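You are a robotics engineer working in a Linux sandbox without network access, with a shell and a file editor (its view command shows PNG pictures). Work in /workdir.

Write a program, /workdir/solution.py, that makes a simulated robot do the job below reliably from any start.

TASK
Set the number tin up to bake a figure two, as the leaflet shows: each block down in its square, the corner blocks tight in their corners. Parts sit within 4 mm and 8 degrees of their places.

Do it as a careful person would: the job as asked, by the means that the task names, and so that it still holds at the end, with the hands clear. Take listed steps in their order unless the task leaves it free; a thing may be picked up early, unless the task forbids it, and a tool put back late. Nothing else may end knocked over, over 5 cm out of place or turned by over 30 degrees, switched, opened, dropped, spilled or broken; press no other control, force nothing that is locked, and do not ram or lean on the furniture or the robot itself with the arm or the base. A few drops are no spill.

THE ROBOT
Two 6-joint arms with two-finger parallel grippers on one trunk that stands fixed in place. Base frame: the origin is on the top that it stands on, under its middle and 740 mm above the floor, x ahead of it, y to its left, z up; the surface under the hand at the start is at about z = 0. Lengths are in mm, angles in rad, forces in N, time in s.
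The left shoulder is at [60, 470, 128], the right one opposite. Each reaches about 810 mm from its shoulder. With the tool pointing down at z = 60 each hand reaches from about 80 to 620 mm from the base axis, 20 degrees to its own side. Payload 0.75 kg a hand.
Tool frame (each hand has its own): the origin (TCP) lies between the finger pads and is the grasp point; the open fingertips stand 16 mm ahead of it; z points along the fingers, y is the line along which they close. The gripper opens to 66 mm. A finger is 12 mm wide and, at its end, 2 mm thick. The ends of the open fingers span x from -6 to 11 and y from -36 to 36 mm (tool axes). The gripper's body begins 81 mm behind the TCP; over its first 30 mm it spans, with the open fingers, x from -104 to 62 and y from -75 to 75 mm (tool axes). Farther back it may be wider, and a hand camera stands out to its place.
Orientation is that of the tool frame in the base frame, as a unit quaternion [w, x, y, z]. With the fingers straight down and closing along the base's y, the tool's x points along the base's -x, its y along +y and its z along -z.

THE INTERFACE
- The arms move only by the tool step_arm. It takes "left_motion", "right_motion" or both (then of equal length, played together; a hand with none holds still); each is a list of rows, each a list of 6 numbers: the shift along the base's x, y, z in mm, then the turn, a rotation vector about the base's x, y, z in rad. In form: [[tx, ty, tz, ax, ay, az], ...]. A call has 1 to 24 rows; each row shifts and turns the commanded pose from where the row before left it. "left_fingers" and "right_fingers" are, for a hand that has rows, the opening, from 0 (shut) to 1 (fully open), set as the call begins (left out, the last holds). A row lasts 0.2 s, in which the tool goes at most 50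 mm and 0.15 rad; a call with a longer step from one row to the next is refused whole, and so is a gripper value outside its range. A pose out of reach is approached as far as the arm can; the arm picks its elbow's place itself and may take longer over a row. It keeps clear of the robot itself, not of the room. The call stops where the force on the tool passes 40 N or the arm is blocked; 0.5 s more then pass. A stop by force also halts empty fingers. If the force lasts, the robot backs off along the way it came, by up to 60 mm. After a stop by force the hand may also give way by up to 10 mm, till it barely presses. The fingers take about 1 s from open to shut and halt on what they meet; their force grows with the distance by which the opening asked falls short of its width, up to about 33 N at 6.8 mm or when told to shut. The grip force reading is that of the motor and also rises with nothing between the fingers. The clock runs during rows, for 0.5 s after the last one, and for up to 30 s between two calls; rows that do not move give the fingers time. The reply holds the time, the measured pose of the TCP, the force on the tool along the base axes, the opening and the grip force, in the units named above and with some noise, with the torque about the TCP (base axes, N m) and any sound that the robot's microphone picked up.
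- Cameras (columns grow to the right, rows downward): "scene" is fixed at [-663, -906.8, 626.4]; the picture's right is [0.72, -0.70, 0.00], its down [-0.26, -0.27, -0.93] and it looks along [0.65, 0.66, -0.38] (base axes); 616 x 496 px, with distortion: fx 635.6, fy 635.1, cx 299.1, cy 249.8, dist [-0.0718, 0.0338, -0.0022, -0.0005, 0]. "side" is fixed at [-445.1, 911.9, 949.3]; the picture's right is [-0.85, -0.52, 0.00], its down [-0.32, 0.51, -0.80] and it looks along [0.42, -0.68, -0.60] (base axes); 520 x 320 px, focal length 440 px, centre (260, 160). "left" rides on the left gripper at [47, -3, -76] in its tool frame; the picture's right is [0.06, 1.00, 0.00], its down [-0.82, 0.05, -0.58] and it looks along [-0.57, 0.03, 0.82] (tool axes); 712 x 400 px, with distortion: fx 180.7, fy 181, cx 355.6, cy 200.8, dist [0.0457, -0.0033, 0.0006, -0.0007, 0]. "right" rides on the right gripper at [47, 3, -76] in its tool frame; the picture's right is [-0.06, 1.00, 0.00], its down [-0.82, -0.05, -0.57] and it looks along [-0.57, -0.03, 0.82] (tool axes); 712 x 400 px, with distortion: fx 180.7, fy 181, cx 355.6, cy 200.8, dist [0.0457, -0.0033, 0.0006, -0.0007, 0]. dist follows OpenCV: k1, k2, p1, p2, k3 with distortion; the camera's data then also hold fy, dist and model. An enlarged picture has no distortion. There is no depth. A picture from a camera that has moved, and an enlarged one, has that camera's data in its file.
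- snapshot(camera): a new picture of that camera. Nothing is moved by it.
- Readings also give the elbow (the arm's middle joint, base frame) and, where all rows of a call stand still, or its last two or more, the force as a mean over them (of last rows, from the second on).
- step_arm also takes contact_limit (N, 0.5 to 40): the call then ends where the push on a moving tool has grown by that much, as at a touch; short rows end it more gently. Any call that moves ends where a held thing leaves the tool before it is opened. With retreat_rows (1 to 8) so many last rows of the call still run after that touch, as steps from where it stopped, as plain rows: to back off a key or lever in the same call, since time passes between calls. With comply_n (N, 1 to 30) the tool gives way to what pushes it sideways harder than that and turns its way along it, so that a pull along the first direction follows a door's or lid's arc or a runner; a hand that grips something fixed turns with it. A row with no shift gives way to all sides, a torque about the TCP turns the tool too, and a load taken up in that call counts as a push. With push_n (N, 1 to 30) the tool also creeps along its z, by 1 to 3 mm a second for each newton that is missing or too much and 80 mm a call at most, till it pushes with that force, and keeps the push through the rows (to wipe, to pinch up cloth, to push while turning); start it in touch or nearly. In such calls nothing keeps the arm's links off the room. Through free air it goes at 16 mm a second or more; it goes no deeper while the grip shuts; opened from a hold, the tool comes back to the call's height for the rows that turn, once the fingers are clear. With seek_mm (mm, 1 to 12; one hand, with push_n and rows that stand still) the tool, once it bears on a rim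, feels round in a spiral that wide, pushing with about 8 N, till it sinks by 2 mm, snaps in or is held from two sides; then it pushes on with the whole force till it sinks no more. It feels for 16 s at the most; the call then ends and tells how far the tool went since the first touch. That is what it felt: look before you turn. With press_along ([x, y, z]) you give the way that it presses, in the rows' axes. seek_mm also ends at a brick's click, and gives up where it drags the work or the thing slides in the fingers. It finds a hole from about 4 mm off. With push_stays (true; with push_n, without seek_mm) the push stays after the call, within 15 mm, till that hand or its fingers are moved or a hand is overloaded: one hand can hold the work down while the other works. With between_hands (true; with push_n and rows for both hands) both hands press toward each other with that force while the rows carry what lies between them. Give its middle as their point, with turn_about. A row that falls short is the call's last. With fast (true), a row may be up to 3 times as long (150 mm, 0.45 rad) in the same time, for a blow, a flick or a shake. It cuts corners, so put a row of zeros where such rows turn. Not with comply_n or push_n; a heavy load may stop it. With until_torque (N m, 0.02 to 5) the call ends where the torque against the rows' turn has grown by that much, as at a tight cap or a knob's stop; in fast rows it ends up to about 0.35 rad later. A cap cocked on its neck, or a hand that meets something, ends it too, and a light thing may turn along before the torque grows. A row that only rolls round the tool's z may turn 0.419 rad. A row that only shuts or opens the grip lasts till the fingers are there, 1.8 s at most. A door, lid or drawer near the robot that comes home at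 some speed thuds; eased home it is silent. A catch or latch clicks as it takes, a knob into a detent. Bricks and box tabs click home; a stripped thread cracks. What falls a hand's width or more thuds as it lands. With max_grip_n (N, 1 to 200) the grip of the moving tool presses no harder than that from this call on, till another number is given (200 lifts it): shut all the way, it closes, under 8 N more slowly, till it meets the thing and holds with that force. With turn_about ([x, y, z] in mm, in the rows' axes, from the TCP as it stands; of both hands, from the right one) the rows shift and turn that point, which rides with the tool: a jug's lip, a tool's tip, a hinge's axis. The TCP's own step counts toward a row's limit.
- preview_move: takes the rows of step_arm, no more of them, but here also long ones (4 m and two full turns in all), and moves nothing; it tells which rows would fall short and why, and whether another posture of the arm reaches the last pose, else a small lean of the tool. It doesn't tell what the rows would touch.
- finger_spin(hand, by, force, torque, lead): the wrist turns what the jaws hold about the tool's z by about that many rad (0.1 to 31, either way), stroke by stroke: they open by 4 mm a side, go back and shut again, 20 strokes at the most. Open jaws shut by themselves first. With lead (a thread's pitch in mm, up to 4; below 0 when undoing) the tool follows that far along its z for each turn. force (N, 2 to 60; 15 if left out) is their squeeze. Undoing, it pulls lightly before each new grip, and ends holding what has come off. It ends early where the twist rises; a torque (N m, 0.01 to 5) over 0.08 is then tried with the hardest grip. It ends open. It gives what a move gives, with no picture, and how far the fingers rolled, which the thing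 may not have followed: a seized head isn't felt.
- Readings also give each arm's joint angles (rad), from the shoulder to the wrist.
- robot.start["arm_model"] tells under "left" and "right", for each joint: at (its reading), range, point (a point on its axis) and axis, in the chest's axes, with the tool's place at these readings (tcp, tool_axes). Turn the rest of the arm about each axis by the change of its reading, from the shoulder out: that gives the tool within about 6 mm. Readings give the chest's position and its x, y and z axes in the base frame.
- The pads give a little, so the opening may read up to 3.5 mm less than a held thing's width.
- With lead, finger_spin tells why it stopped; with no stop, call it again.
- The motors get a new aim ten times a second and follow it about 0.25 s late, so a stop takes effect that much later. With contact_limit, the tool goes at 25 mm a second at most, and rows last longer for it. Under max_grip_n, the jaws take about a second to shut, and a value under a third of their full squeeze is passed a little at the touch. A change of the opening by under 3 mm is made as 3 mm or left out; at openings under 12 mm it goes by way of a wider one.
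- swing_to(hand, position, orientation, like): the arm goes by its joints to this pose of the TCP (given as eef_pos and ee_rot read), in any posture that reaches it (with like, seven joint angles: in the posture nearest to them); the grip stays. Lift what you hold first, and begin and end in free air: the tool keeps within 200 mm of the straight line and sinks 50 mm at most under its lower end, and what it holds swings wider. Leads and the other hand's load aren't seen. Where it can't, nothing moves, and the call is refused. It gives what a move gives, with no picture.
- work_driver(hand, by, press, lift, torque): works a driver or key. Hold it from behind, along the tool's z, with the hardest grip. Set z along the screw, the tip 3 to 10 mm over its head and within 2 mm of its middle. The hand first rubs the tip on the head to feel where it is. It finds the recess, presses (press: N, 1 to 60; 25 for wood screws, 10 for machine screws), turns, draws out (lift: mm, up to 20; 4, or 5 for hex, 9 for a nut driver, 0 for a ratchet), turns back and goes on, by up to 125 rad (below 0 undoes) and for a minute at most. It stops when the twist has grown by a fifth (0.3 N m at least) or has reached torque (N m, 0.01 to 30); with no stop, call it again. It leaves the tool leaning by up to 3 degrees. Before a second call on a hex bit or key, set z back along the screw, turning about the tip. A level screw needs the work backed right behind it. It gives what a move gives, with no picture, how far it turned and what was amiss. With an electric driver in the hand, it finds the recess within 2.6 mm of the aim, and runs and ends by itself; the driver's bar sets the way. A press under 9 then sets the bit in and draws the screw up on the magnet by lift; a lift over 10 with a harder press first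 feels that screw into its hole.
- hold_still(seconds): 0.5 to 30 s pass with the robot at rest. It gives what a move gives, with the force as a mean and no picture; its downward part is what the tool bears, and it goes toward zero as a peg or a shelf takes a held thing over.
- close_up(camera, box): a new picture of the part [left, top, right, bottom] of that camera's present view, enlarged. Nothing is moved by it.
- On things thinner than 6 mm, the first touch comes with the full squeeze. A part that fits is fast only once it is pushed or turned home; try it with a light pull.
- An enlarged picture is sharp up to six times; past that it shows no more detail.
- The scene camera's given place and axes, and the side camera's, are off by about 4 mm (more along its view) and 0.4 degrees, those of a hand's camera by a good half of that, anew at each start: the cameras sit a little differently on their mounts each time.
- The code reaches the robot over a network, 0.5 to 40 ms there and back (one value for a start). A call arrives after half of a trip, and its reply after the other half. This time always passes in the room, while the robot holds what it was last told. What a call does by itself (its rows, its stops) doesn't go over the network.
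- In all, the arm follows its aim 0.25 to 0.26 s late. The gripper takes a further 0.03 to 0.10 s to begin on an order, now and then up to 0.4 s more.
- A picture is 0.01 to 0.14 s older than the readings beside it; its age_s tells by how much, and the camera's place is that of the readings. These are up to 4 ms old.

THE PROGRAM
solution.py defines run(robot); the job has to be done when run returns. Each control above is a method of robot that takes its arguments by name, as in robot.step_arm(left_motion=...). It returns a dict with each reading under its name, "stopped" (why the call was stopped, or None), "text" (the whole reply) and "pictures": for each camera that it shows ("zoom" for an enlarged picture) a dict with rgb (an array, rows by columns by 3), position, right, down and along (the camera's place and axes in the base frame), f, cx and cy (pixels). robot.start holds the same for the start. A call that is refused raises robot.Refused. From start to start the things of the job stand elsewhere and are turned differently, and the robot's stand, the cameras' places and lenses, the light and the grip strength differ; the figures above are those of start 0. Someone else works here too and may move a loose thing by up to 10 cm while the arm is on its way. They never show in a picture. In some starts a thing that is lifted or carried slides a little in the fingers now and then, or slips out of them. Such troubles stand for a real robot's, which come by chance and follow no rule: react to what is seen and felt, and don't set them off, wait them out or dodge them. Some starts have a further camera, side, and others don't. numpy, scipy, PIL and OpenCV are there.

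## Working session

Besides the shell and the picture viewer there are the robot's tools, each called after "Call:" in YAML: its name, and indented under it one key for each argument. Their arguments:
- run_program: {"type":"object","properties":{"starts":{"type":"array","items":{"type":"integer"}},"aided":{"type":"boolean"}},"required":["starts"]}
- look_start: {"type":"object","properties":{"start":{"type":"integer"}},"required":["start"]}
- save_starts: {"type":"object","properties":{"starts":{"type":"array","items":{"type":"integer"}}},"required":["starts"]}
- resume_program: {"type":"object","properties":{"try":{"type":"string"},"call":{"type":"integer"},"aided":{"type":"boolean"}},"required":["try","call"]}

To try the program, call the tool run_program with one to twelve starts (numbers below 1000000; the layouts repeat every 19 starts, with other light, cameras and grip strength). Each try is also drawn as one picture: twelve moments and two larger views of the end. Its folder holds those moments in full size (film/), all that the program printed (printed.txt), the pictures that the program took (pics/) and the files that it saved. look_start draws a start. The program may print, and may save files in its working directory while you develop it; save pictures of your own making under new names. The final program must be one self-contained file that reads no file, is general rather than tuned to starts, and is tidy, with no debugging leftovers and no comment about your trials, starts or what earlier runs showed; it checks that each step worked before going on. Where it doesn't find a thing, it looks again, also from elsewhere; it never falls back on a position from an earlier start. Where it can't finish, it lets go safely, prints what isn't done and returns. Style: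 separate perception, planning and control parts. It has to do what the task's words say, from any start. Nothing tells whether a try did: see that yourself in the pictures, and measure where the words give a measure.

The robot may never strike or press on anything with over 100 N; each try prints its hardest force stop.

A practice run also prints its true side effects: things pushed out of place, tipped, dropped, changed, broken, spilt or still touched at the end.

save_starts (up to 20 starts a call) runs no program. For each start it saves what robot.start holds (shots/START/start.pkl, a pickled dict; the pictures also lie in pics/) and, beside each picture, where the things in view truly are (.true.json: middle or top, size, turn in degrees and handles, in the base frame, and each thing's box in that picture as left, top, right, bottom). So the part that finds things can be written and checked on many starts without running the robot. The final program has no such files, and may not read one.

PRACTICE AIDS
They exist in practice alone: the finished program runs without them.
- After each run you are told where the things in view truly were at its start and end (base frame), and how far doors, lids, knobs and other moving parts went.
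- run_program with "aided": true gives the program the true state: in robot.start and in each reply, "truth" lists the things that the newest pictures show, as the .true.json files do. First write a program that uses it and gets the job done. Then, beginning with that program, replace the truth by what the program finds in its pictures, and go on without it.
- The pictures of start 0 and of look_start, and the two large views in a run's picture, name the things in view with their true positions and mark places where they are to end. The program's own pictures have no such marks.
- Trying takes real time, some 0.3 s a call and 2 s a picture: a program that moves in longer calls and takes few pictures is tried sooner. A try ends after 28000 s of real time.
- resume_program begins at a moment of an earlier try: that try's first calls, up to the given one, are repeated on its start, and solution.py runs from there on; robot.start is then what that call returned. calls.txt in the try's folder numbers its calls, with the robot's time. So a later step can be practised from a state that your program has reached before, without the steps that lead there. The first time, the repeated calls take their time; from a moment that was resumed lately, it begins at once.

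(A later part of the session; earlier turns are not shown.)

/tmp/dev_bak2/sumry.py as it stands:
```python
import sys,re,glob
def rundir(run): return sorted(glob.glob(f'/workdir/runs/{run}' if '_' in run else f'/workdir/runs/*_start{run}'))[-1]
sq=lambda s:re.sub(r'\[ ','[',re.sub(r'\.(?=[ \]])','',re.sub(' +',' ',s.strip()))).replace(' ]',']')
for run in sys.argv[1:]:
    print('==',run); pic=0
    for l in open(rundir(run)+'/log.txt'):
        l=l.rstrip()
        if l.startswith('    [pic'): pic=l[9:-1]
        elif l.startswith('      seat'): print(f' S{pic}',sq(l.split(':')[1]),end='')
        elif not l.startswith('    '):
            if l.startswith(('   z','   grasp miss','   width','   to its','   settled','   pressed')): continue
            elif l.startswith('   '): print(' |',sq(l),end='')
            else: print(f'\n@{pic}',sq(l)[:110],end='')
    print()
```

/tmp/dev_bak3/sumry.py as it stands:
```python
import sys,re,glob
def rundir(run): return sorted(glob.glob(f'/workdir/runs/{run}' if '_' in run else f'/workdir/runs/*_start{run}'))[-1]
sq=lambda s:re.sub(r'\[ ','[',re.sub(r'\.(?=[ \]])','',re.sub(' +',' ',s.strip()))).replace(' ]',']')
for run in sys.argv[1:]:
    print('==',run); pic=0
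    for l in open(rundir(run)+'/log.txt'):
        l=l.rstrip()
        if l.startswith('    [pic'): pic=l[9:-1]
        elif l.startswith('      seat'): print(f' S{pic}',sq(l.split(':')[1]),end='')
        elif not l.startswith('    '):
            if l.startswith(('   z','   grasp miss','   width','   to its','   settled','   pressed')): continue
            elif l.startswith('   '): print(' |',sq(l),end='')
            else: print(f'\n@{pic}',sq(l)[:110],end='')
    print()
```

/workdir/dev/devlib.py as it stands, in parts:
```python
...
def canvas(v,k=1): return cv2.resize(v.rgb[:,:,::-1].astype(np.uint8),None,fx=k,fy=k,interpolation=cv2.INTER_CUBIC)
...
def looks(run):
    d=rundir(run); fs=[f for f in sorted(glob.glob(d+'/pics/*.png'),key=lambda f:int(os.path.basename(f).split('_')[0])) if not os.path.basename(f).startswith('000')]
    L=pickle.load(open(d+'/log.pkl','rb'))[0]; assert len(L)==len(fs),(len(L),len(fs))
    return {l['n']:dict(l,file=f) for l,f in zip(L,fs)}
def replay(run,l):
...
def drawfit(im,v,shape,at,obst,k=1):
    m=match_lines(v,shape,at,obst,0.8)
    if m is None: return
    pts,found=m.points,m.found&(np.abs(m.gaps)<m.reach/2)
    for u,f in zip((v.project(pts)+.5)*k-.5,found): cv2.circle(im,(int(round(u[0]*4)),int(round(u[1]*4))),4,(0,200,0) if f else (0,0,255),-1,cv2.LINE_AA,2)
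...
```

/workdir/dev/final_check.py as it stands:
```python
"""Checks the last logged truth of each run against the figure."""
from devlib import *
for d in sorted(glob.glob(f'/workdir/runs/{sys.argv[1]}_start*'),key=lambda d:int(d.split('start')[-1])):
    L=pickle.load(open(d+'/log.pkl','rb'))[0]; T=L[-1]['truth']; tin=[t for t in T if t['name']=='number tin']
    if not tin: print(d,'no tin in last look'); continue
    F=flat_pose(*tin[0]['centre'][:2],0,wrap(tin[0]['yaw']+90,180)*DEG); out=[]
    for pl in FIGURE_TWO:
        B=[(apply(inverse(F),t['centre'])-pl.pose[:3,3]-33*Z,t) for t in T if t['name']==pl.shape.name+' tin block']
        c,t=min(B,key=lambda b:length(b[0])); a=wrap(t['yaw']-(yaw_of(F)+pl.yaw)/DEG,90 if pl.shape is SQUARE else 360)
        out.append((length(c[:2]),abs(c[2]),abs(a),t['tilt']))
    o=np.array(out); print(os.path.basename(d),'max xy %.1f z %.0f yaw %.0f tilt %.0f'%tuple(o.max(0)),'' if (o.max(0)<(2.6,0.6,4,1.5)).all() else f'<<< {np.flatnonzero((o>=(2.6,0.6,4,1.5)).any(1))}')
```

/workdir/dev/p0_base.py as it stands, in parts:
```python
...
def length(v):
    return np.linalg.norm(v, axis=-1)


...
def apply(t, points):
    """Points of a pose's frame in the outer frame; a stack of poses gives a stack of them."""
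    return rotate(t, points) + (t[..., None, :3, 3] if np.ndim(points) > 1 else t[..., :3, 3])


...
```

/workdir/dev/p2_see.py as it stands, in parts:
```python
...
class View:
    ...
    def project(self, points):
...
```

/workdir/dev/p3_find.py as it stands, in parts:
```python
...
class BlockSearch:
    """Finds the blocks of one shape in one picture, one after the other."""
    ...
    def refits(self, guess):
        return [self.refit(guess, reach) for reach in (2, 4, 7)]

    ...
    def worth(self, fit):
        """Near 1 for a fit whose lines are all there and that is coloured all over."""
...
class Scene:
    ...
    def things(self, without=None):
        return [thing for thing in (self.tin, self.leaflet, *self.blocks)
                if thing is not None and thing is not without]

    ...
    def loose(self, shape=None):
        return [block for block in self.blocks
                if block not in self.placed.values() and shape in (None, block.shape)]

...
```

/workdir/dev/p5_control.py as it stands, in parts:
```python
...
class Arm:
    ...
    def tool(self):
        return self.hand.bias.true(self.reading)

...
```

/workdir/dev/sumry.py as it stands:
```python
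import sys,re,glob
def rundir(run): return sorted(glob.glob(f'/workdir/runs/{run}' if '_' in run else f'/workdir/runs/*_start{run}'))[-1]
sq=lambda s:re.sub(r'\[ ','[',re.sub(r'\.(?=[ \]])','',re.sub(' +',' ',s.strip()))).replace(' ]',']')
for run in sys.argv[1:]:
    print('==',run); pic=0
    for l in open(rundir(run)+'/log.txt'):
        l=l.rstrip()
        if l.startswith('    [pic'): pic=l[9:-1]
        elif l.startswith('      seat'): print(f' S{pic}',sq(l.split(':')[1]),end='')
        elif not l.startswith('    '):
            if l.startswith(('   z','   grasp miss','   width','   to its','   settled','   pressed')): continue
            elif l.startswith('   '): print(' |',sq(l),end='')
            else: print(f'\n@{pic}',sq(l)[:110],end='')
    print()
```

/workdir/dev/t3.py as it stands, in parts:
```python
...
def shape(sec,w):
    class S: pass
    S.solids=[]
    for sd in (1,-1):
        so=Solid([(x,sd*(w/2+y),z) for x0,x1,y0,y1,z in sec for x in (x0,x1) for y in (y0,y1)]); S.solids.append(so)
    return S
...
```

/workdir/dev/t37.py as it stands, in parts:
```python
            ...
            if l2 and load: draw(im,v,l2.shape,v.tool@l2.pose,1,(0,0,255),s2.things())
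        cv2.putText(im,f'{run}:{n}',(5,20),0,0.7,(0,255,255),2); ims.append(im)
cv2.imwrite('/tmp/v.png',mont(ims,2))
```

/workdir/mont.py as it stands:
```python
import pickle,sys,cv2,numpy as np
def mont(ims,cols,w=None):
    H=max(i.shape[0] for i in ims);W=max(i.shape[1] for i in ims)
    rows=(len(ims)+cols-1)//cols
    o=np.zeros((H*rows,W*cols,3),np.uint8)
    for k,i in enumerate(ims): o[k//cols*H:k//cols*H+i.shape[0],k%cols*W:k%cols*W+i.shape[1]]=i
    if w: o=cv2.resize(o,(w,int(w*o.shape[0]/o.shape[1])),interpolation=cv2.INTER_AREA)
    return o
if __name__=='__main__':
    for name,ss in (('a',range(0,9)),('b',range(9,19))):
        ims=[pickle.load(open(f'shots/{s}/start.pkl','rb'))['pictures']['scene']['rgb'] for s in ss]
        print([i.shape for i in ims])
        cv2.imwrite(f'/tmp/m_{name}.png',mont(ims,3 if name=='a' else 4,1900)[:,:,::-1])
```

Call:
run_program:
  starts: [0,114,119,128,115,120,123,116,125,122,126,124]
  aided: true

```text
start 0: the program ran to its end; ended at 555 s after 364 calls; force stops 0; side effects: none; picture: runs/016_start0/film.png
truly, at the start (base frame, mm): number tin middle [273.0, 36.0, 25.0], turned -88.0 degrees; square tin block middle [285.0, 339.0, 41.0], turned -168.0 degrees; square tin block middle [167.0, 225.0, 37.0], turned 2.0 degrees; square tin block middle [369.0, 359.0, 41.0], turned 12.0 degrees; square tin block middle [261.0, 237.0, 41.0], turned 22.0 degrees; corner tin block middle [296.0, -211.0, 41.0], turned 158.0 degrees; corner tin block middle [23.0, -262.0, 33.0], turned -135.0 degrees; corner tin block middle [360.0, -81.0, 4.0], turned 12.0 degrees; corner tin block middle [400.0, -296.0, 41.0], turned -25.0 degrees; corner block board middle [336.0, -215.0, 4.0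], turned -91.0 degrees; square block board middle [282.0, 263.0, 4.0], turned -88.0 degrees; number tin leaflet middle [550.0, 4.0, 133.0], turned -90.0 degrees
truly, at the end (base frame, mm): number tin middle [273.0, 36.0, 25.0], turned -88.0 degrees; square tin block middle [223.0, -17.0, 37.0], turned -178.0 degrees; square tin block middle [221.0, 35.0, 37.0], turned -89.0 degrees; square tin block middle [324.0, 90.0, 37.0], turned 92.0 degrees; square tin block middle [324.0, 38.0, 37.0], turned -178.0 degrees; corner tin block middle [377.0, 90.0, 37.0], turned -179.0 degrees; corner tin block middle [273.0, 88.0, 37.0], turned -178.0 degrees; corner tin block middle [274.0, -17.0, 37.0], turned 2.0 degrees; corner tin block middle [379.0, -12.0, 37.0], turned 91.0 degrees; square block board middle [282.0, 263.0, 4.0], turned -88.0 degrees; corner block board middle [336.0, -215.0, 4.0], turned -91.0 degrees
calls 364 looks 127 real s 1103

start 114: the program ran to its end; ended at 545 s after 365 calls; force stops 0; side effects: none; picture: runs/016_start114/film.png
truly, at the start (base frame, mm): number tin middle [273.0, 36.0, 25.0], turned -88.0 degrees; square tin block middle [285.0, 339.0, 41.0], turned -168.0 degrees; square tin block middle [167.0, 225.0, 37.0], turned 2.0 degrees; square tin block middle [369.0, 359.0, 41.0], turned 12.0 degrees; square tin block middle [261.0, 237.0, 41.0], turned 22.0 degrees; corner tin block middle [296.0, -211.0, 41.0], turned 158.0 degrees; corner tin block middle [23.0, -262.0, 33.0], turned -135.0 degrees; corner tin block middle [360.0, -81.0, 4.0], turned 12.0 degrees; corner tin block middle [400.0, -296.0, 41.0], turned -25.0 degrees; corner block board middle [336.0, -215.0, 4.0], turned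 -91.0 degrees; number tin leaflet middle [550.0, 4.0, 133.0], turned -90.0 degrees; square block board middle [282.0, 263.0, 4.0], turned -88.0 degrees
truly, at the end (base frame, mm): number tin middle [273.0, 36.0, 25.0], turned -88.0 degrees; square tin block middle [223.0, -17.0, 37.0], turned -179.0 degrees; square tin block middle [220.0, 35.0, 37.0], turned 92.0 degrees; square tin block middle [324.0, 90.0, 37.0], turned -179.0 degrees; square tin block middle [325.0, 37.0, 37.0], turned -179.0 degrees; corner tin block middle [376.0, 91.0, 37.0], turned -178.0 degrees; corner tin block middle [379.0, -13.0, 37.0], turned 91.0 degrees; corner tin block middle [274.0, -17.0, 37.0], turned 1.0 degrees; corner tin block middle [272.0, 89.0, 37.0], turned -179.0 degrees; square block board middle [282.0, 263.0, 4.0], turned -88.0 degrees; corner block board middle [336.0, -215.0, 4.0], turned -91.0 degrees
calls 365 looks 131 real s 1053

start 119: the program ran to its end; ended at 665 s after 444 calls; force stops 0; side effects: none; picture: runs/016_start119/film.png
truly, at the start (base frame, mm): number tin middle [273.0, 38.0, 25.0], turned 88.0 degrees; square tin block middle [269.0, 345.0, 41.0], turned 44.0 degrees; square tin block middle [177.0, 184.0, 41.0], turned 61.0 degrees; square tin block middle [396.0, 277.0, 38.0], turned -85.0 degrees; square tin block middle [387.0, 185.0, 39.0], turned -158.0 degrees; corner tin block middle [282.0, -96.0, 41.0], turned -21.0 degrees; corner tin block middle [153.0, -329.0, 0.0], turned 119.0 degrees; corner tin block middle [423.0, -152.0, 27.0], turned 159.0 degrees; corner tin block middle [351.0, -215.0, 41.0], turned 20.0 degrees; corner block board middle [279.0, -199.0, 4.0], turned -88.0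 degrees; square block board middle [279.0, 252.0, 4.0], turned -92.0 degrees; number tin leaflet middle [539.0, 16.0, 133.0], turned -86.0 degrees
truly, at the end (base frame, mm): number tin middle [273.0, 38.0, 25.0], turned 88.0 degrees; square tin block middle [327.0, 89.0, 37.0], turned -2.0 degrees; square tin block middle [325.0, 37.0, 37.0], turned -93.0 degrees; square tin block middle [220.0, -13.0, 37.0], turned -92.0 degrees; square tin block middle [221.0, 40.0, 37.0], turned 88.0 degrees; corner tin block middle [379.0, 86.0, 37.0], turned 177.0 degrees; corner tin block middle [276.0, 91.0, 37.0], turned 178.0 degrees; corner tin block middle [272.0, -13.0, 37.0], turned -1.0 degrees; corner tin block middle [375.0, -18.0, 37.0], turned 88.0 degrees; square block board middle [279.0, 252.0, 4.0], turned -92.0 degrees; corner block board middle [279.0, -199.0, 4.0], turned -88.0 degrees
Trying again: the hand has no room at the square.
Trying again: the square is no longer where it was.
Trying again: the corner is no longer where it was.
Trying again: the corner is no longer where it was.
calls 444 looks 156 real s 1257

start 128: the program ran to its end; ended at 579 s after 388 calls; force stops 0; side effects: none; picture: runs/016_start128/film.png
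truly, at the start (base frame, mm): number tin middle [301.0, 26.0, 25.0], turned -86.0 degrees; square tin block middle [307.0, 298.0, 41.0], turned -16.0 degrees; square tin block middle [241.0, 210.0, 41.0], turned -52.0 degrees; square tin block middle [439.0, 324.0, 38.0], turned 160.0 degrees; square tin block middle [433.0, 199.0, 39.0], turned 104.0 degrees; corner tin block middle [285.0, -192.0, 41.0], turned -13.0 degrees; corner tin block middle [198.0, -353.0, 0.0], turned 149.0 degrees; corner tin block middle [475.0, -138.0, 25.0], turned 138.0 degrees; corner tin block middle [378.0, -253.0, 41.0], turned -175.0 degrees; square block board middle [323.0, 247.0, 4.0], turned -90.0 degrees; corner block board middle [330.0, -205.0, 4.0], turned -90.0 degrees; number tin leaflet middle [592.0, 58.0, 133.0], turned -88.0 degrees
truly, at the end (base frame, mm): number tin middle [301.0, 26.0, 25.0], turned -86.0 degrees; square tin block middle [353.0, 28.0, 37.0], turned -176.0 degrees; square tin block middle [349.0, 82.0, 37.0], turned -177.0 degrees; square tin block middle [252.0, -29.0, 37.0], turned 94.0 degrees; square tin block middle [249.0, 22.0, 37.0], turned 94.0 degrees; corner tin block middle [408.0, -20.0, 37.0], turned 94.0 degrees; corner tin block middle [298.0, 78.0, 37.0], turned -177.0 degrees; corner tin block middle [306.0, -26.0, 37.0], turned 4.0 degrees; corner tin block middle [403.0, 85.0, 37.0], turned -176.0 degrees; square block board middle [323.0, 247.0, 4.0], turned -90.0 degrees; corner block board middle [330.0, -205.0, 4.0], turned -90.0 degrees
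Trying again: the corner has moved.
calls 388 looks 137 real s 1109

start 115: the program ran to its end; ended at 493 s after 341 calls; force stops 0; side effects: none; picture: runs/016_start115/film.png
truly, at the start (base frame, mm): number tin middle [281.0, 73.0, 25.0], turned 84.0 degrees; square tin block middle [217.0, 396.0, 39.0], turned 40.0 degrees; square tin block middle [282.0, 257.0, 41.0], turned -97.0 degrees; square tin block middle [321.0, 362.0, 41.0], turned 103.0 degrees; square tin block middle [355.0, 281.0, 41.0], turned 6.0 degrees; corner tin block middle [224.0, -106.0, 38.0], turned -146.0 degrees; corner tin block middle [133.0, -275.0, 33.0], turned 163.0 degrees; corner tin block middle [430.0, -145.0, 41.0], turned 82.0 degrees; corner tin block middle [429.0, -296.0, 25.0], turned -19.0 degrees; corner block board middle [350.0, -153.0, 4.0], turned -81.0 degrees; square block board middle [330.0, 305.0, 4.0], turned -90.0 degrees; number tin leaflet middle [599.0, 128.0, 133.0], turned -92.0 degrees
truly, at the end (base frame, mm): number tin middle [281.0, 73.0, 25.0], turned 84.0 degrees; square tin block middle [230.0, 78.0, 37.0], turned 84.0 degrees; square tin block middle [338.0, 119.0, 37.0], turned -96.0 degrees; square tin block middle [224.0, 26.0, 37.0], turned 84.0 degrees; square tin block middle [333.0, 68.0, 37.0], turned 173.0 degrees; corner tin block middle [390.0, 114.0, 37.0], turned 173.0 degrees; corner tin block middle [287.0, 124.0, 37.0], turned 174.0 degrees; corner tin block middle [380.0, 10.0, 37.0], turned 84.0 degrees; corner tin block middle [276.0, 21.0, 37.0], turned -6.0 degrees; square block board middle [330.0, 305.0, 4.0], turned -90.0 degrees; corner block board middle [350.0, -153.0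, 4.0], turned -81.0 degrees
Trying again: a move was stopped: stopped in row 6 (right hand): the held thing left the tool; the commanded pose is now the measured one.
calls 341 looks 122 real s 955

start 120: the program ran to its end; ended at 544 s after 363 calls; force stops 0; side effects: none; picture: runs/016_start120/film.png
truly, at the start (base frame, mm): number tin middle [201.0, -17.0, 25.0], turned -88.0 degrees; square tin block middle [199.0, 315.0, 41.0], turned 4.0 degrees; square tin block middle [138.0, 154.0, 41.0], turned -61.0 degrees; square tin block middle [304.0, 235.0, 41.0], turned 39.0 degrees; square tin block middle [266.0, 137.0, 41.0], turned -106.0 degrees; corner tin block middle [182.0, -207.0, 41.0], turned -90.0 degrees; corner tin block middle [203.0, -398.0, 25.0], turned 19.0 degrees; corner tin block middle [275.0, -181.0, 41.0], turned -39.0 degrees; corner tin block middle [351.0, -330.0, 37.0], turned 0.0 degrees; number tin leaflet middle [476.0, -39.0, 133.0], turned -96.0 degrees; square block board middle [236.0, 218.0, 4.0], turned -92.0 degrees; corner block board middle [230.0, -255.0, 4.0], turned -90.0 degrees
truly, at the end (base frame, mm): number tin middle [201.0, -17.0, 25.0], turned -88.0 degrees; square tin block middle [150.0, -72.0, 37.0], turned -88.0 degrees; square tin block middle [250.0, 37.0, 37.0], turned 93.0 degrees; square tin block middle [149.0, -18.0, 37.0], turned -88.0 degrees; square tin block middle [252.0, -15.0, 37.0], turned 1.0 degrees; corner tin block middle [307.0, -64.0, 37.0], turned 92.0 degrees; corner tin block middle [202.0, -68.0, 37.0], turned 3.0 degrees; corner tin block middle [302.0, 40.0, 37.0], turned -178.0 degrees; corner tin block middle [198.0, 34.0, 37.0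], turned -177.0 degrees; corner block board middle [230.0, -255.0, 4.0], turned -90.0 degrees; square block board middle [236.0, 218.0, 4.0], turned -92.0 degrees
Trying again: the corner has moved.
Trying again: the hand does not get to the corner.
Trying again: the corner is no longer where it was.
Trying again: the corner is no longer where it was.
calls 363 looks 131 real s 1051

start 123: the program ran to its end; ended at 530 s after 319 calls; force stops 0; side effects: none; picture: runs/016_start123/film.png
truly, at the start (base frame, mm): number tin middle [306.0, 28.0, 25.0], turned -93.0 degrees; square tin block middle [300.0, 329.0, 41.0], turned -88.0 degrees; square tin block middle [257.0, 238.0, 41.0], turned -84.0 degrees; square tin block middle [423.0, 291.0, 41.0], turned 77.0 degrees; square tin block middle [371.0, 217.0, 41.0], turned -94.0 degrees; corner tin block middle [201.0, -91.0, 25.0], turned -118.0 degrees; corner tin block middle [232.0, -328.0, 33.0], turned -66.0 degrees; corner tin block middle [317.0, -209.0, 41.0], turned -102.0 degrees; corner tin block middle [402.0, -289.0, 41.0], turned -16.0 degrees; square block board middle [326.0, 268.0, 4.0], turned -94.0 degrees; corner block board middle [324.0, -207.0, 4.0], turned -110.0 degrees; number tin leaflet middle [576.0, -22.0, 133.0], turned -89.0 degrees
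truly, at the end (base frame, mm): number tin middle [306.0, 28.0, 25.0], turned -93.0 degrees; square tin block middle [360.0, 78.0, 37.0], turned -93.0 degrees; square tin block middle [252.0, -22.0, 37.0], turned 177.0 degrees; square tin block middle [254.0, 30.0, 37.0], turned 177.0 degrees; square tin block middle [358.0, 26.0, 37.0], turned -93.0 degrees; corner tin block middle [201.0, -91.0, 25.0], turned -118.0 degrees; corner tin block middle [408.0, -28.0, 37.0], turned 87.0 degrees; corner tin block middle [412.0, 75.0, 37.0], turned 178.0 degrees; corner tin block middle [309.0, 80.0, 37.0], turned 177.0 degrees; square block board middle [326.0, 268.0, 4.0], turned -94.0 degrees; corner block board middle [324.0, -207.0, 4.0], turned -110.0 degrees
Trying again: the corner is no longer where it was.
Trying again: the corner is no longer where it was.
Trying again: the corner is no longer where it was.
Trying again: the hand has no room at the corner.
Trying again: the corner is no longer where it was.
Trying again: the corner is no longer where it was.
Trying again: the hand has no room at the corner.
Trying again: the corner is no longer where it was.
Not done: middle right corner
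calls 319 looks 113 real s 1014

start 116: the program ran to its end; ended at 512 s after 353 calls; force stops 0; side effects: none; picture: runs/016_start116/film.png
truly, at the start (base frame, mm): number tin middle [257.0, 63.0, 25.0], turned -93.0 degrees; square tin block middle [229.0, 398.0, 41.0], turned -126.0 degrees; square tin block middle [196.0, 241.0, 41.0], turned -69.0 degrees; square tin block middle [339.0, 414.0, 41.0], turned 115.0 degrees; square tin block middle [313.0, 225.0, 41.0], turned 71.0 degrees; corner tin block middle [287.0, -116.0, 41.0], turned 51.0 degrees; corner tin block middle [212.0, -243.0, 41.0], turned 172.0 degrees; corner tin block middle [412.0, -105.0, 0.0], turned -72.0 degrees; corner tin block middle [351.0, -267.0, 41.0], turned -111.0 degrees; corner block board middle [274.0, -169.0, 4.0], turned -85.0 degrees; number tin leaflet middle [557.0, 86.0, 133.0], turned -90.0 degrees; square block board middle [282.0, 321.0, 4.0], turned -88.0 degrees
truly, at the end (base frame, mm): number tin middle [257.0, 63.0, 25.0], turned -93.0 degrees; square tin block middle [203.0, 13.0, 37.0], turned 88.0 degrees; square tin block middle [311.0, 113.0, 37.0], turned -3.0 degrees; square tin block middle [205.0, 65.0, 37.0], turned 87.0 degrees; square tin block middle [309.0, 61.0, 37.0], turned -93.0 degrees; corner tin block middle [364.0, 109.0, 37.0], turned 177.0 degrees; corner tin block middle [260.0, 116.0, 37.0], turned 177.0 degrees; corner tin block middle [254.0, 11.0, 37.0], turned -2.0 degrees; corner tin block middle [359.0, 7.0, 37.0], turned 87.0 degrees; square block board middle [282.0, 321.0, 4.0], turned -88.0 degrees; corner block board middle [274.0, -169.0, 4.0], turned -85.0 degrees
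Trying again: the corner is no longer where it was.
calls 353 looks 129 real s 1008

start 125: the program ran to its end; ended at 414 s after 295 calls; force stops 0; side effects: none; picture: runs/016_start125/film.png
truly, at the start (base frame, mm): number tin middle [251.0, 77.0, 25.0], turned -90.0 degrees; square tin block middle [232.0, 353.0, 41.0], turned -86.0 degrees; square tin block middle [193.0, 257.0, 41.0], turned 31.0 degrees; square tin block middle [389.0, 401.0, 40.0], turned 37.0 degrees; square tin block middle [315.0, 230.0, 41.0], turned -23.0 degrees; corner tin block middle [248.0, -131.0, 41.0], turned 27.0 degrees; corner tin block middle [164.0, -284.0, 37.0], turned 63.0 degrees; corner tin block middle [353.0, -71.0, 41.0], turned -135.0 degrees; corner tin block middle [395.0, -235.0, 37.0], turned 6.0 degrees; corner block board middle [275.0, -175.0, 4.0], turned -90.0 degrees; number tin leaflet middle [533.0, 88.0, 133.0], turned -94.0 degrees; square block board middle [280.0, 305.0, 4.0], turned -90.0 degrees
truly, at the end (base frame, mm): number tin middle [251.0, 77.0, 25.0], turned -90.0 degrees; square tin block middle [303.0, 130.0, 37.0], turned 90.0 degrees; square tin block middle [198.0, 77.0, 37.0], turned -90.0 degrees; square tin block middle [199.0, 25.0, 37.0], turned -179.0 degrees; square tin block middle [303.0, 78.0, 37.0], turned 0.0 degrees; corner tin block middle [251.0, 128.0, 37.0], turned -179.0 degrees; corner tin block middle [250.0, 25.0, 37.0], turned 1.0 degrees; corner tin block middle [354.0, 129.0, 37.0], turned 179.0 degrees; corner tin block middle [356.0, 25.0, 37.0], turned 90.0 degrees; square block board middle [280.0, 305.0, 4.0], turned -90.0 degrees; corner block board middle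 [275.0, -175.0, 4.0], turned -90.0 degrees
Trying again: the corner has moved.
calls 295 looks 108 real s 843

start 122: the program ran to its end; ended at 359 s after 258 calls; force stops 0; side effects: none; picture: runs/016_start122/film.png
truly, at the start (base frame, mm): number tin middle [202.0, 28.0, 25.0], turned -96.0 degrees; square tin block middle [136.0, 343.0, 41.0], turned 74.0 degrees; square tin block middle [113.0, 208.0, 38.0], turned 108.0 degrees; square tin block middle [265.0, 329.0, 41.0], turned 154.0 degrees; square tin block middle [261.0, 209.0, 41.0], turned -90.0 degrees; corner tin block middle [169.0, -188.0, 41.0], turned 130.0 degrees; corner tin block middle [188.0, -282.0, 41.0], turned 108.0 degrees; corner tin block middle [343.0, -192.0, 41.0], turned -117.0 degrees; corner tin block middle [269.0, -145.0, 41.0], turned -60.0 degrees; number tin leaflet middle [503.0, 40.0, 133.0], turned -90.0 degrees; square block board middle [230.0, 255.0, 4.0], turned -90.0 degrees; corner block board middle [241.0, -197.0, 4.0], turned -87.0 degrees
truly, at the end (base frame, mm): number tin middle [202.0, 28.0, 25.0], turned -96.0 degrees; square tin block middle [146.0, -18.0, 37.0], turned -5.0 degrees; square tin block middle [150.0, 34.0, 37.0], turned 85.0 degrees; square tin block middle [254.0, 22.0, 37.0], turned -6.0 degrees; square tin block middle [260.0, 75.0, 37.0], turned -97.0 degrees; corner tin block middle [301.0, -35.0, 37.0], turned 84.0 degrees; corner tin block middle [196.0, -24.0, 37.0], turned -6.0 degrees; corner tin block middle [209.0, 80.0, 37.0], turned 174.0 degrees; corner tin block middle [311.0, 70.0, 37.0], turned 174.0 degrees; square block board middle [230.0, 255.0, 4.0], turned -90.0 degrees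; corner block board middle [241.0, -197.0, 4.0], turned -87.0 degrees
Trying again: the corner has moved.
Trying again: the corner has moved.
calls 258 looks 98 real s 706

start 126: the program ran to its end; ended at 394 s after 285 calls; force stops 0; side effects: none; picture: runs/016_start126/film.png
truly, at the start (base frame, mm): number tin middle [268.0, 9.0, 25.0], turned -90.0 degrees; square tin block middle [219.0, 355.0, 41.0], turned 69.0 degrees; square tin block middle [195.0, 255.0, 41.0], turned 14.0 degrees; square tin block middle [300.0, 314.0, 41.0], turned 145.0 degrees; square tin block middle [317.0, 157.0, 41.0], turned 34.0 degrees; corner tin block middle [183.0, -158.0, 41.0], turned 177.0 degrees; corner tin block middle [188.0, -334.0, 33.0], turned 78.0 degrees; corner tin block middle [384.0, -167.0, 41.0], turned -85.0 degrees; corner tin block middle [377.0, -307.0, 41.0], turned -85.0 degrees; number tin leaflet middle [525.0, 8.0, 133.0], turned -90.0 degrees; corner block board middle [280.0, -205.0, 4.0], turned -90.0 degrees; square block board middle [266.0, 254.0, 4.0], turned -103.0 degrees
truly, at the end (base frame, mm): number tin middle [268.0, 10.0, 25.0], turned -90.0 degrees; square tin block middle [216.0, 9.0, 37.0], turned 89.0 degrees; square tin block middle [215.0, -42.0, 37.0], turned 90.0 degrees; square tin block middle [319.0, 9.0, 37.0], turned 0.0 degrees; square tin block middle [319.0, 61.0, 37.0], turned 180.0 degrees; corner tin block middle [372.0, -42.0, 37.0], turned 90.0 degrees; corner tin block middle [267.0, -43.0, 37.0], turned 0.0 degrees; corner tin block middle [373.0, 62.0, 37.0], turned -180.0 degrees; corner tin block middle [268.0, 62.0, 37.0], turned 180.0 degrees; square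 block board middle [266.0, 254.0, 4.0], turned -103.0 degrees; corner block board middle [280.0, -205.0, 4.0], turned -90.0 degrees
Trying again: the tin is not where it was.
calls 285 looks 106 real s 794

start 124: the program ran to its end; ended at 449 s after 322 calls; force stops 0; side effects: none; picture: runs/016_start124/film.png
truly, at the start (base frame, mm): number tin middle [325.0, 75.0, 25.0], turned -90.0 degrees; square tin block middle [228.0, 398.0, 39.0], turned -139.0 degrees; square tin block middle [267.0, 233.0, 41.0], turned 166.0 degrees; square tin block middle [397.0, 394.0, 41.0], turned -108.0 degrees; square tin block middle [409.0, 204.0, 38.0], turned -100.0 degrees; corner tin block middle [287.0, -118.0, 41.0], turned -100.0 degrees; corner tin block middle [208.0, -305.0, 33.0], turned -104.0 degrees; corner tin block middle [435.0, -64.0, 41.0], turned -43.0 degrees; corner tin block middle [410.0, -164.0, 41.0], turned -57.0 degrees; corner block board middle [330.0, -155.0, 4.0], turned -90.0 degrees; square block board middle [345.0, 315.0, 4.0], turned -88.0 degrees; number tin leaflet middle [600.0, 111.0, 133.0], turned -89.0 degrees
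truly, at the end (base frame, mm): number tin middle [325.0, 75.0, 25.0], turned -90.0 degrees; square tin block middle [273.0, 75.0, 37.0], turned -89.0 degrees; square tin block middle [377.0, 128.0, 37.0], turned 180.0 degrees; square tin block middle [377.0, 75.0, 37.0], turned -90.0 degrees; square tin block middle [274.0, 23.0, 37.0], turned -180.0 degrees; corner tin block middle [326.0, 128.0, 37.0], turned -180.0 degrees; corner tin block middle [430.0, 23.0, 37.0], turned 90.0 degrees; corner tin block middle [325.0, 22.0, 37.0], turned 0.0 degrees; corner tin block middle [428.0, 127.0, 37.0], turned 179.0 degrees; square block board middle [345.0, 315.0, 4.0], turned -88.0 degrees; corner block board middle [330.0, -155.0, 4.0], turned -90.0 degrees
Trying again: the corner has moved.
calls 322 looks 116 real s 928
```

```bash
cd /workdir/dev; python final_check.py 016; python sumry.py 016_start123 | sed 's/ S[0-9]* \[[^]]*\] \[[^]]*\]//g' | tail -22 | cut -c1-200;  awk '/middle right corner: /{f=1} f' /workdir/runs/016_start123/log.txt | grep -v 'seat\|worths' | cut -c1-130 | head -70
```

```text
016_start0 max xy 2.5 z 0 yaw 1 tilt 0 
016_start114 max xy 1.3 z 0 yaw 1 tilt 0 
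016_start115 max xy 1.1 z 0 yaw 1 tilt 0 
016_start116 max xy 1.6 z 0 yaw 1 tilt 0 
016_start119 max xy 1.6 z 0 yaw 1 tilt 0 
016_start120 max xy 1.8 z 0 yaw 1 tilt 0 
016_start122 max xy 1.6 z 0 yaw 1 tilt 0 
016_start123 max xy 104.1 z 0 yaw 180 tilt 0 <<< [7]
016_start124 max xy 1.4 z 0 yaw 1 tilt 0 
016_start125 max xy 1.0 z 0 yaw 1 tilt 0 
016_start126 max xy 1.4 z 0 yaw 1 tilt 0 
016_start128 max xy 1.9 z 0 yaw 1 tilt 0 
@76 lower right square: left cost 0.3 width 15.0 tilt 0 from [264 251 34] leaning 1
@102 lower middle square: left cost 0.3 width 15.0 tilt 0 from [431 292 36] leaning 10
@130 top left corner: right cost 9.3 width 15.0 tilt 30 from [305 -200 38] leaning 6
@167 top right corner: right cost 4.1 width 15.0 tilt 15 from [212 -317 19] leaning 2
@199 middle left corner: right cost 8.0 width 15.0 tilt 20 from [397 -297 33] leaning 2
@230 middle right corner: right cost 24.3 width 45.0 tilt 90 from [211 -84 21] leaning 90
@237 Trying again: the corner is no longer where it was.
@244 middle right corner: right cost 25.4 width 45.0 tilt 90 from [204 -83 17] leaning 91
@247 Trying again: the corner is no longer where it was.
@254 middle right corner: right cost 26.4 width 45.0 tilt 90 from [204 -83 15] leaning 91
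@261 Trying again: the corner is no longer where it was.
@268 middle right corner: left cost 26.1 width 45.0 tilt 90 from [204 -83 17] leaning 91
@273 Trying again: the hand has no room at the corner.
@273 middle right corner: right cost 29.6 width 45.0 tilt 90 from [210 -87 18] leaning 90
@283 Trying again: the corner is no longer where it was.
@288 middle right corner: right cost 30.9 width 45.0 tilt 90 from [204 -84 11] leaning 90
@295 Trying again: the corner is no longer where it was.
@302 middle right corner: left cost 25.8 width 45.0 tilt 90 from [204 -83 17] leaning 90
@307 Trying again: the hand has no room at the corner.
@307 middle right corner: right cost 33.0 width 45.0 tilt 90 from [210 -86 18] leaning 90
@317 Trying again: the corner is no longer where it was.
@317 Not done: middle right corner
middle right corner: right cost 24.3 width 45.0 tilt 90 from [211. -84.  21.] leaning 90 
    [pic 233]
      tin near hits 19 support 0.61 doubt 0.94
      tin hits 30 support 0.94 moved [ 4.6 -3.6 -1.6] [ 0.   0.1 -0.3]
      corner at [211. -84.  21.] worth 0.26 moved [-5.6 -4.8  4.8] [ 5.7 -4.3 -0.9]
      unseen corner [206. -84.  17.] tilt 90 shown 1.00 again True
    [pic 235]
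      tin near hits 0 support 0.00 doubt 0.96
      tin hits 7 support 0.98 moved [ -4.3 -11.6   0.1] [ 0.1 -1.  -1.9]
      corner at [206. -84.  17.] worth 0.66 moved [ 0.2  0.3 -0.8] [-0.3  0.  -0.2]
    [pic 237]
      tin near hits 0 support 0.00 doubt 0.96
      tin hits 0 support 0.00 moved [0. 0. 0.] [0. 0. 0.]
      corner at [206. -83.  16.] worth 0.59 moved [-0.3 -0.1 -0.5] [-0.2 -0.5 -0.6]
Trying again: the corner is no longer where it was.
    [pic 241]
      tin near hits 84 support 0.27 doubt 1.00
      tin hits 389 support 0.98 moved [ 5.8  4.6 -3.5] [ 0.4  0.2 -0.7]
    [pic 244]
      new corner [204. -83.  17.] tilt 91
middle right corner: right cost 25.4 width 45.0 tilt 90 from [204. -83.  17.] leaning 91 
    [pic 247]
      tin near hits 6 support 0.41 doubt 1.00
      tin hits 17 support 0.96 moved [-3.  -7.1 -1.6] [0.4 0.  0.6]
      corner at [204. -83.  17.] worth 0.66 moved [ 0.7  0.8 -6.9] [-2.4  1.9 -1.1]
      unseen corner [204. -83.  17.] tilt 91 shown 1.00 again False
Trying again: the corner is no longer where it was.
    [pic 251]
      tin hits 409 support 1.00 moved [3.2 1.1 3.6] [-0.1  0.1  0.9]
    [pic 254]
      new corner [204. -83.  15.] tilt 91
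middle right corner: right cost 26.4 width 45.0 tilt 90 from [204. -83.  15.] leaning 91 
    [pic 257]
      tin near hits 0 support 0.00 doubt 0.96
      tin hits 32 support 0.98 moved [-6.1 -8.8 -1.9] [-0.2  0.2 -0.4]
      corner at [204. -83.  15.] worth 0.60 moved [ 1.7  0.8 -3.2] [-5.2  1.7 -2.5]
      unseen corner [205. -84.  17.] tilt 90 shown 1.00 again True
    [pic 259]
      tin near hits 0 support 0.00 doubt 0.95
      tin hits 8 support 1.00 moved [ -7.1 -17.6   1.2] [-0.1 -0.5 -1.4]
      corner at [205. -84.  17.] worth 0.64 moved [ 0.7  0.8 -0.5] [-0.3 -0.1 -0.4]
    [pic 261]
      tin near hits 0 support 0.00 doubt 0.96
      tin hits 0 support 0.00 moved [0. 0. 0.] [0. 0. 0.]
      corner at [206. -83.  16.] worth 0.58 moved [-0.7 -0.4 -0.1] [-1.  -1.9 -2.2]
Trying again: the corner is no longer where it was.
    [pic 265]
      tin hits 406 support 1.00 moved [-0.4  0.1 -0.2] [-0.  0. -0.]
    [pic 268]
      new corner [204. -83.  17.] tilt 91
middle right corner: left cost 26.1 width 45.0 tilt 90 from [204. -83.  17.] leaning 91 
    [pic 273]
      tin near hits 32 support 0.52 doubt 1.00
      tin hits 96 support 0.92 moved [  1.5 -14.5  -2. ] [-0.4 -0.8 -1.1]
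      corner at [204. -83.  17.] worth 0.57 moved [ 3.9 -5.2 -1.9] [-0.9 -0.1 -0.5]
      unseen corner [210. -87.  18.] tilt 90 shown 0.80 again True
Trying again: the hand has no room at the corner.
middle right corner: right cost 29.6 width 45.0 tilt 90 from [210. -87.  18.] leaning 90 
    [pic 279]
      tin hits 5 support 1.00 moved [1.5 1.7 1.1] [-0.3 -0.2  0.4]
      corner at [210. -87.  18.] worth 0.60 moved [-4.   4.8 -3.5] [-5.1 -0.6 -1.7]
      unseen corner [206. -84.  17.] tilt 90 shown 1.00 again True
    [pic 281]
      tin hits 6 support 1.00 moved [0.2 1.6 0.8] [-0.  -0.1  0.1]
      corner at [206. -84.  17.] worth 0.65 moved [ 0.1  0.2 -0.1] [-0.6 -0.3 -0.6]
    [pic 283]
      tin near hits 0 support 0.00 doubt 0.96
      tin hits 0 support 0.00 moved [0. 0. 0.] [0. 0. 0.]
      corner at [206. -83.  16.] worth 0.59 moved [ 0.1  0.3 -0.8] [-0.  -0.3 -0.4]
Trying again: the corner is no longer where it was.
```

```bash
cd /workdir/dev; cat > t39.py <<'E'
from devlib import *
ims=[]
for a in sys.argv[1:]:
    run,ns=a.split(':'); L=looks(run); K=sorted(L)
    for n in map(int,ns.split(',')):
        v,sc,load=replay(run,L[n]); im=canvas(v,2); 
        b=min(sc.loose(),key=lambda b:length(b.middle-v.tool[:3,3])); s=BlockSearch(v,b.shape,sc.things(b)); fs=s.refits(b.pose)
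        print(n,[(f.hits,round(f.support,2),round(s.worth(f),2)) for f in fs]); f=max(fs,key=s.worth)
        drawfit(im,v,b.shape,f.pose,sc.things(b),2); u=(v.project(apply(f.pose,b.shape.middle))*2).astype(int); x=np.clip(u[0]-356,0,712); y=np.clip(u[1]-200,0,400); im=im[y:y+400,x:x+712].copy()
        cv2.putText(im,f'{run}:{n}',(5,20),0,0.7,(0,255,255),2); ims.append(im)
cv2.imwrite('/tmp/v.png',mont(ims,2))
E
python t39.py 016_start123:235,237,247,273
```

```text
235 [(67, np.float64(0.72), np.float64(0.66)), (61, np.float64(0.66), np.float64(0.59)), (60, np.float64(0.65), np.float64(0.59))]
237 [(53, np.float64(0.67), np.float64(0.59)), (50, np.float64(0.63), np.float64(0.55)), (50, np.float64(0.63), np.float64(0.55))]
247 [(66, np.float64(0.73), np.float64(0.66)), (66, np.float64(0.72), np.float64(0.66)), (66, np.float64(0.72), np.float64(0.66))]
273 [(28, np.float64(0.39), np.float64(-0.13)), (35, np.float64(0.46), np.float64(0.08)), (46, np.float64(0.56), np.float64(0.39))]
```

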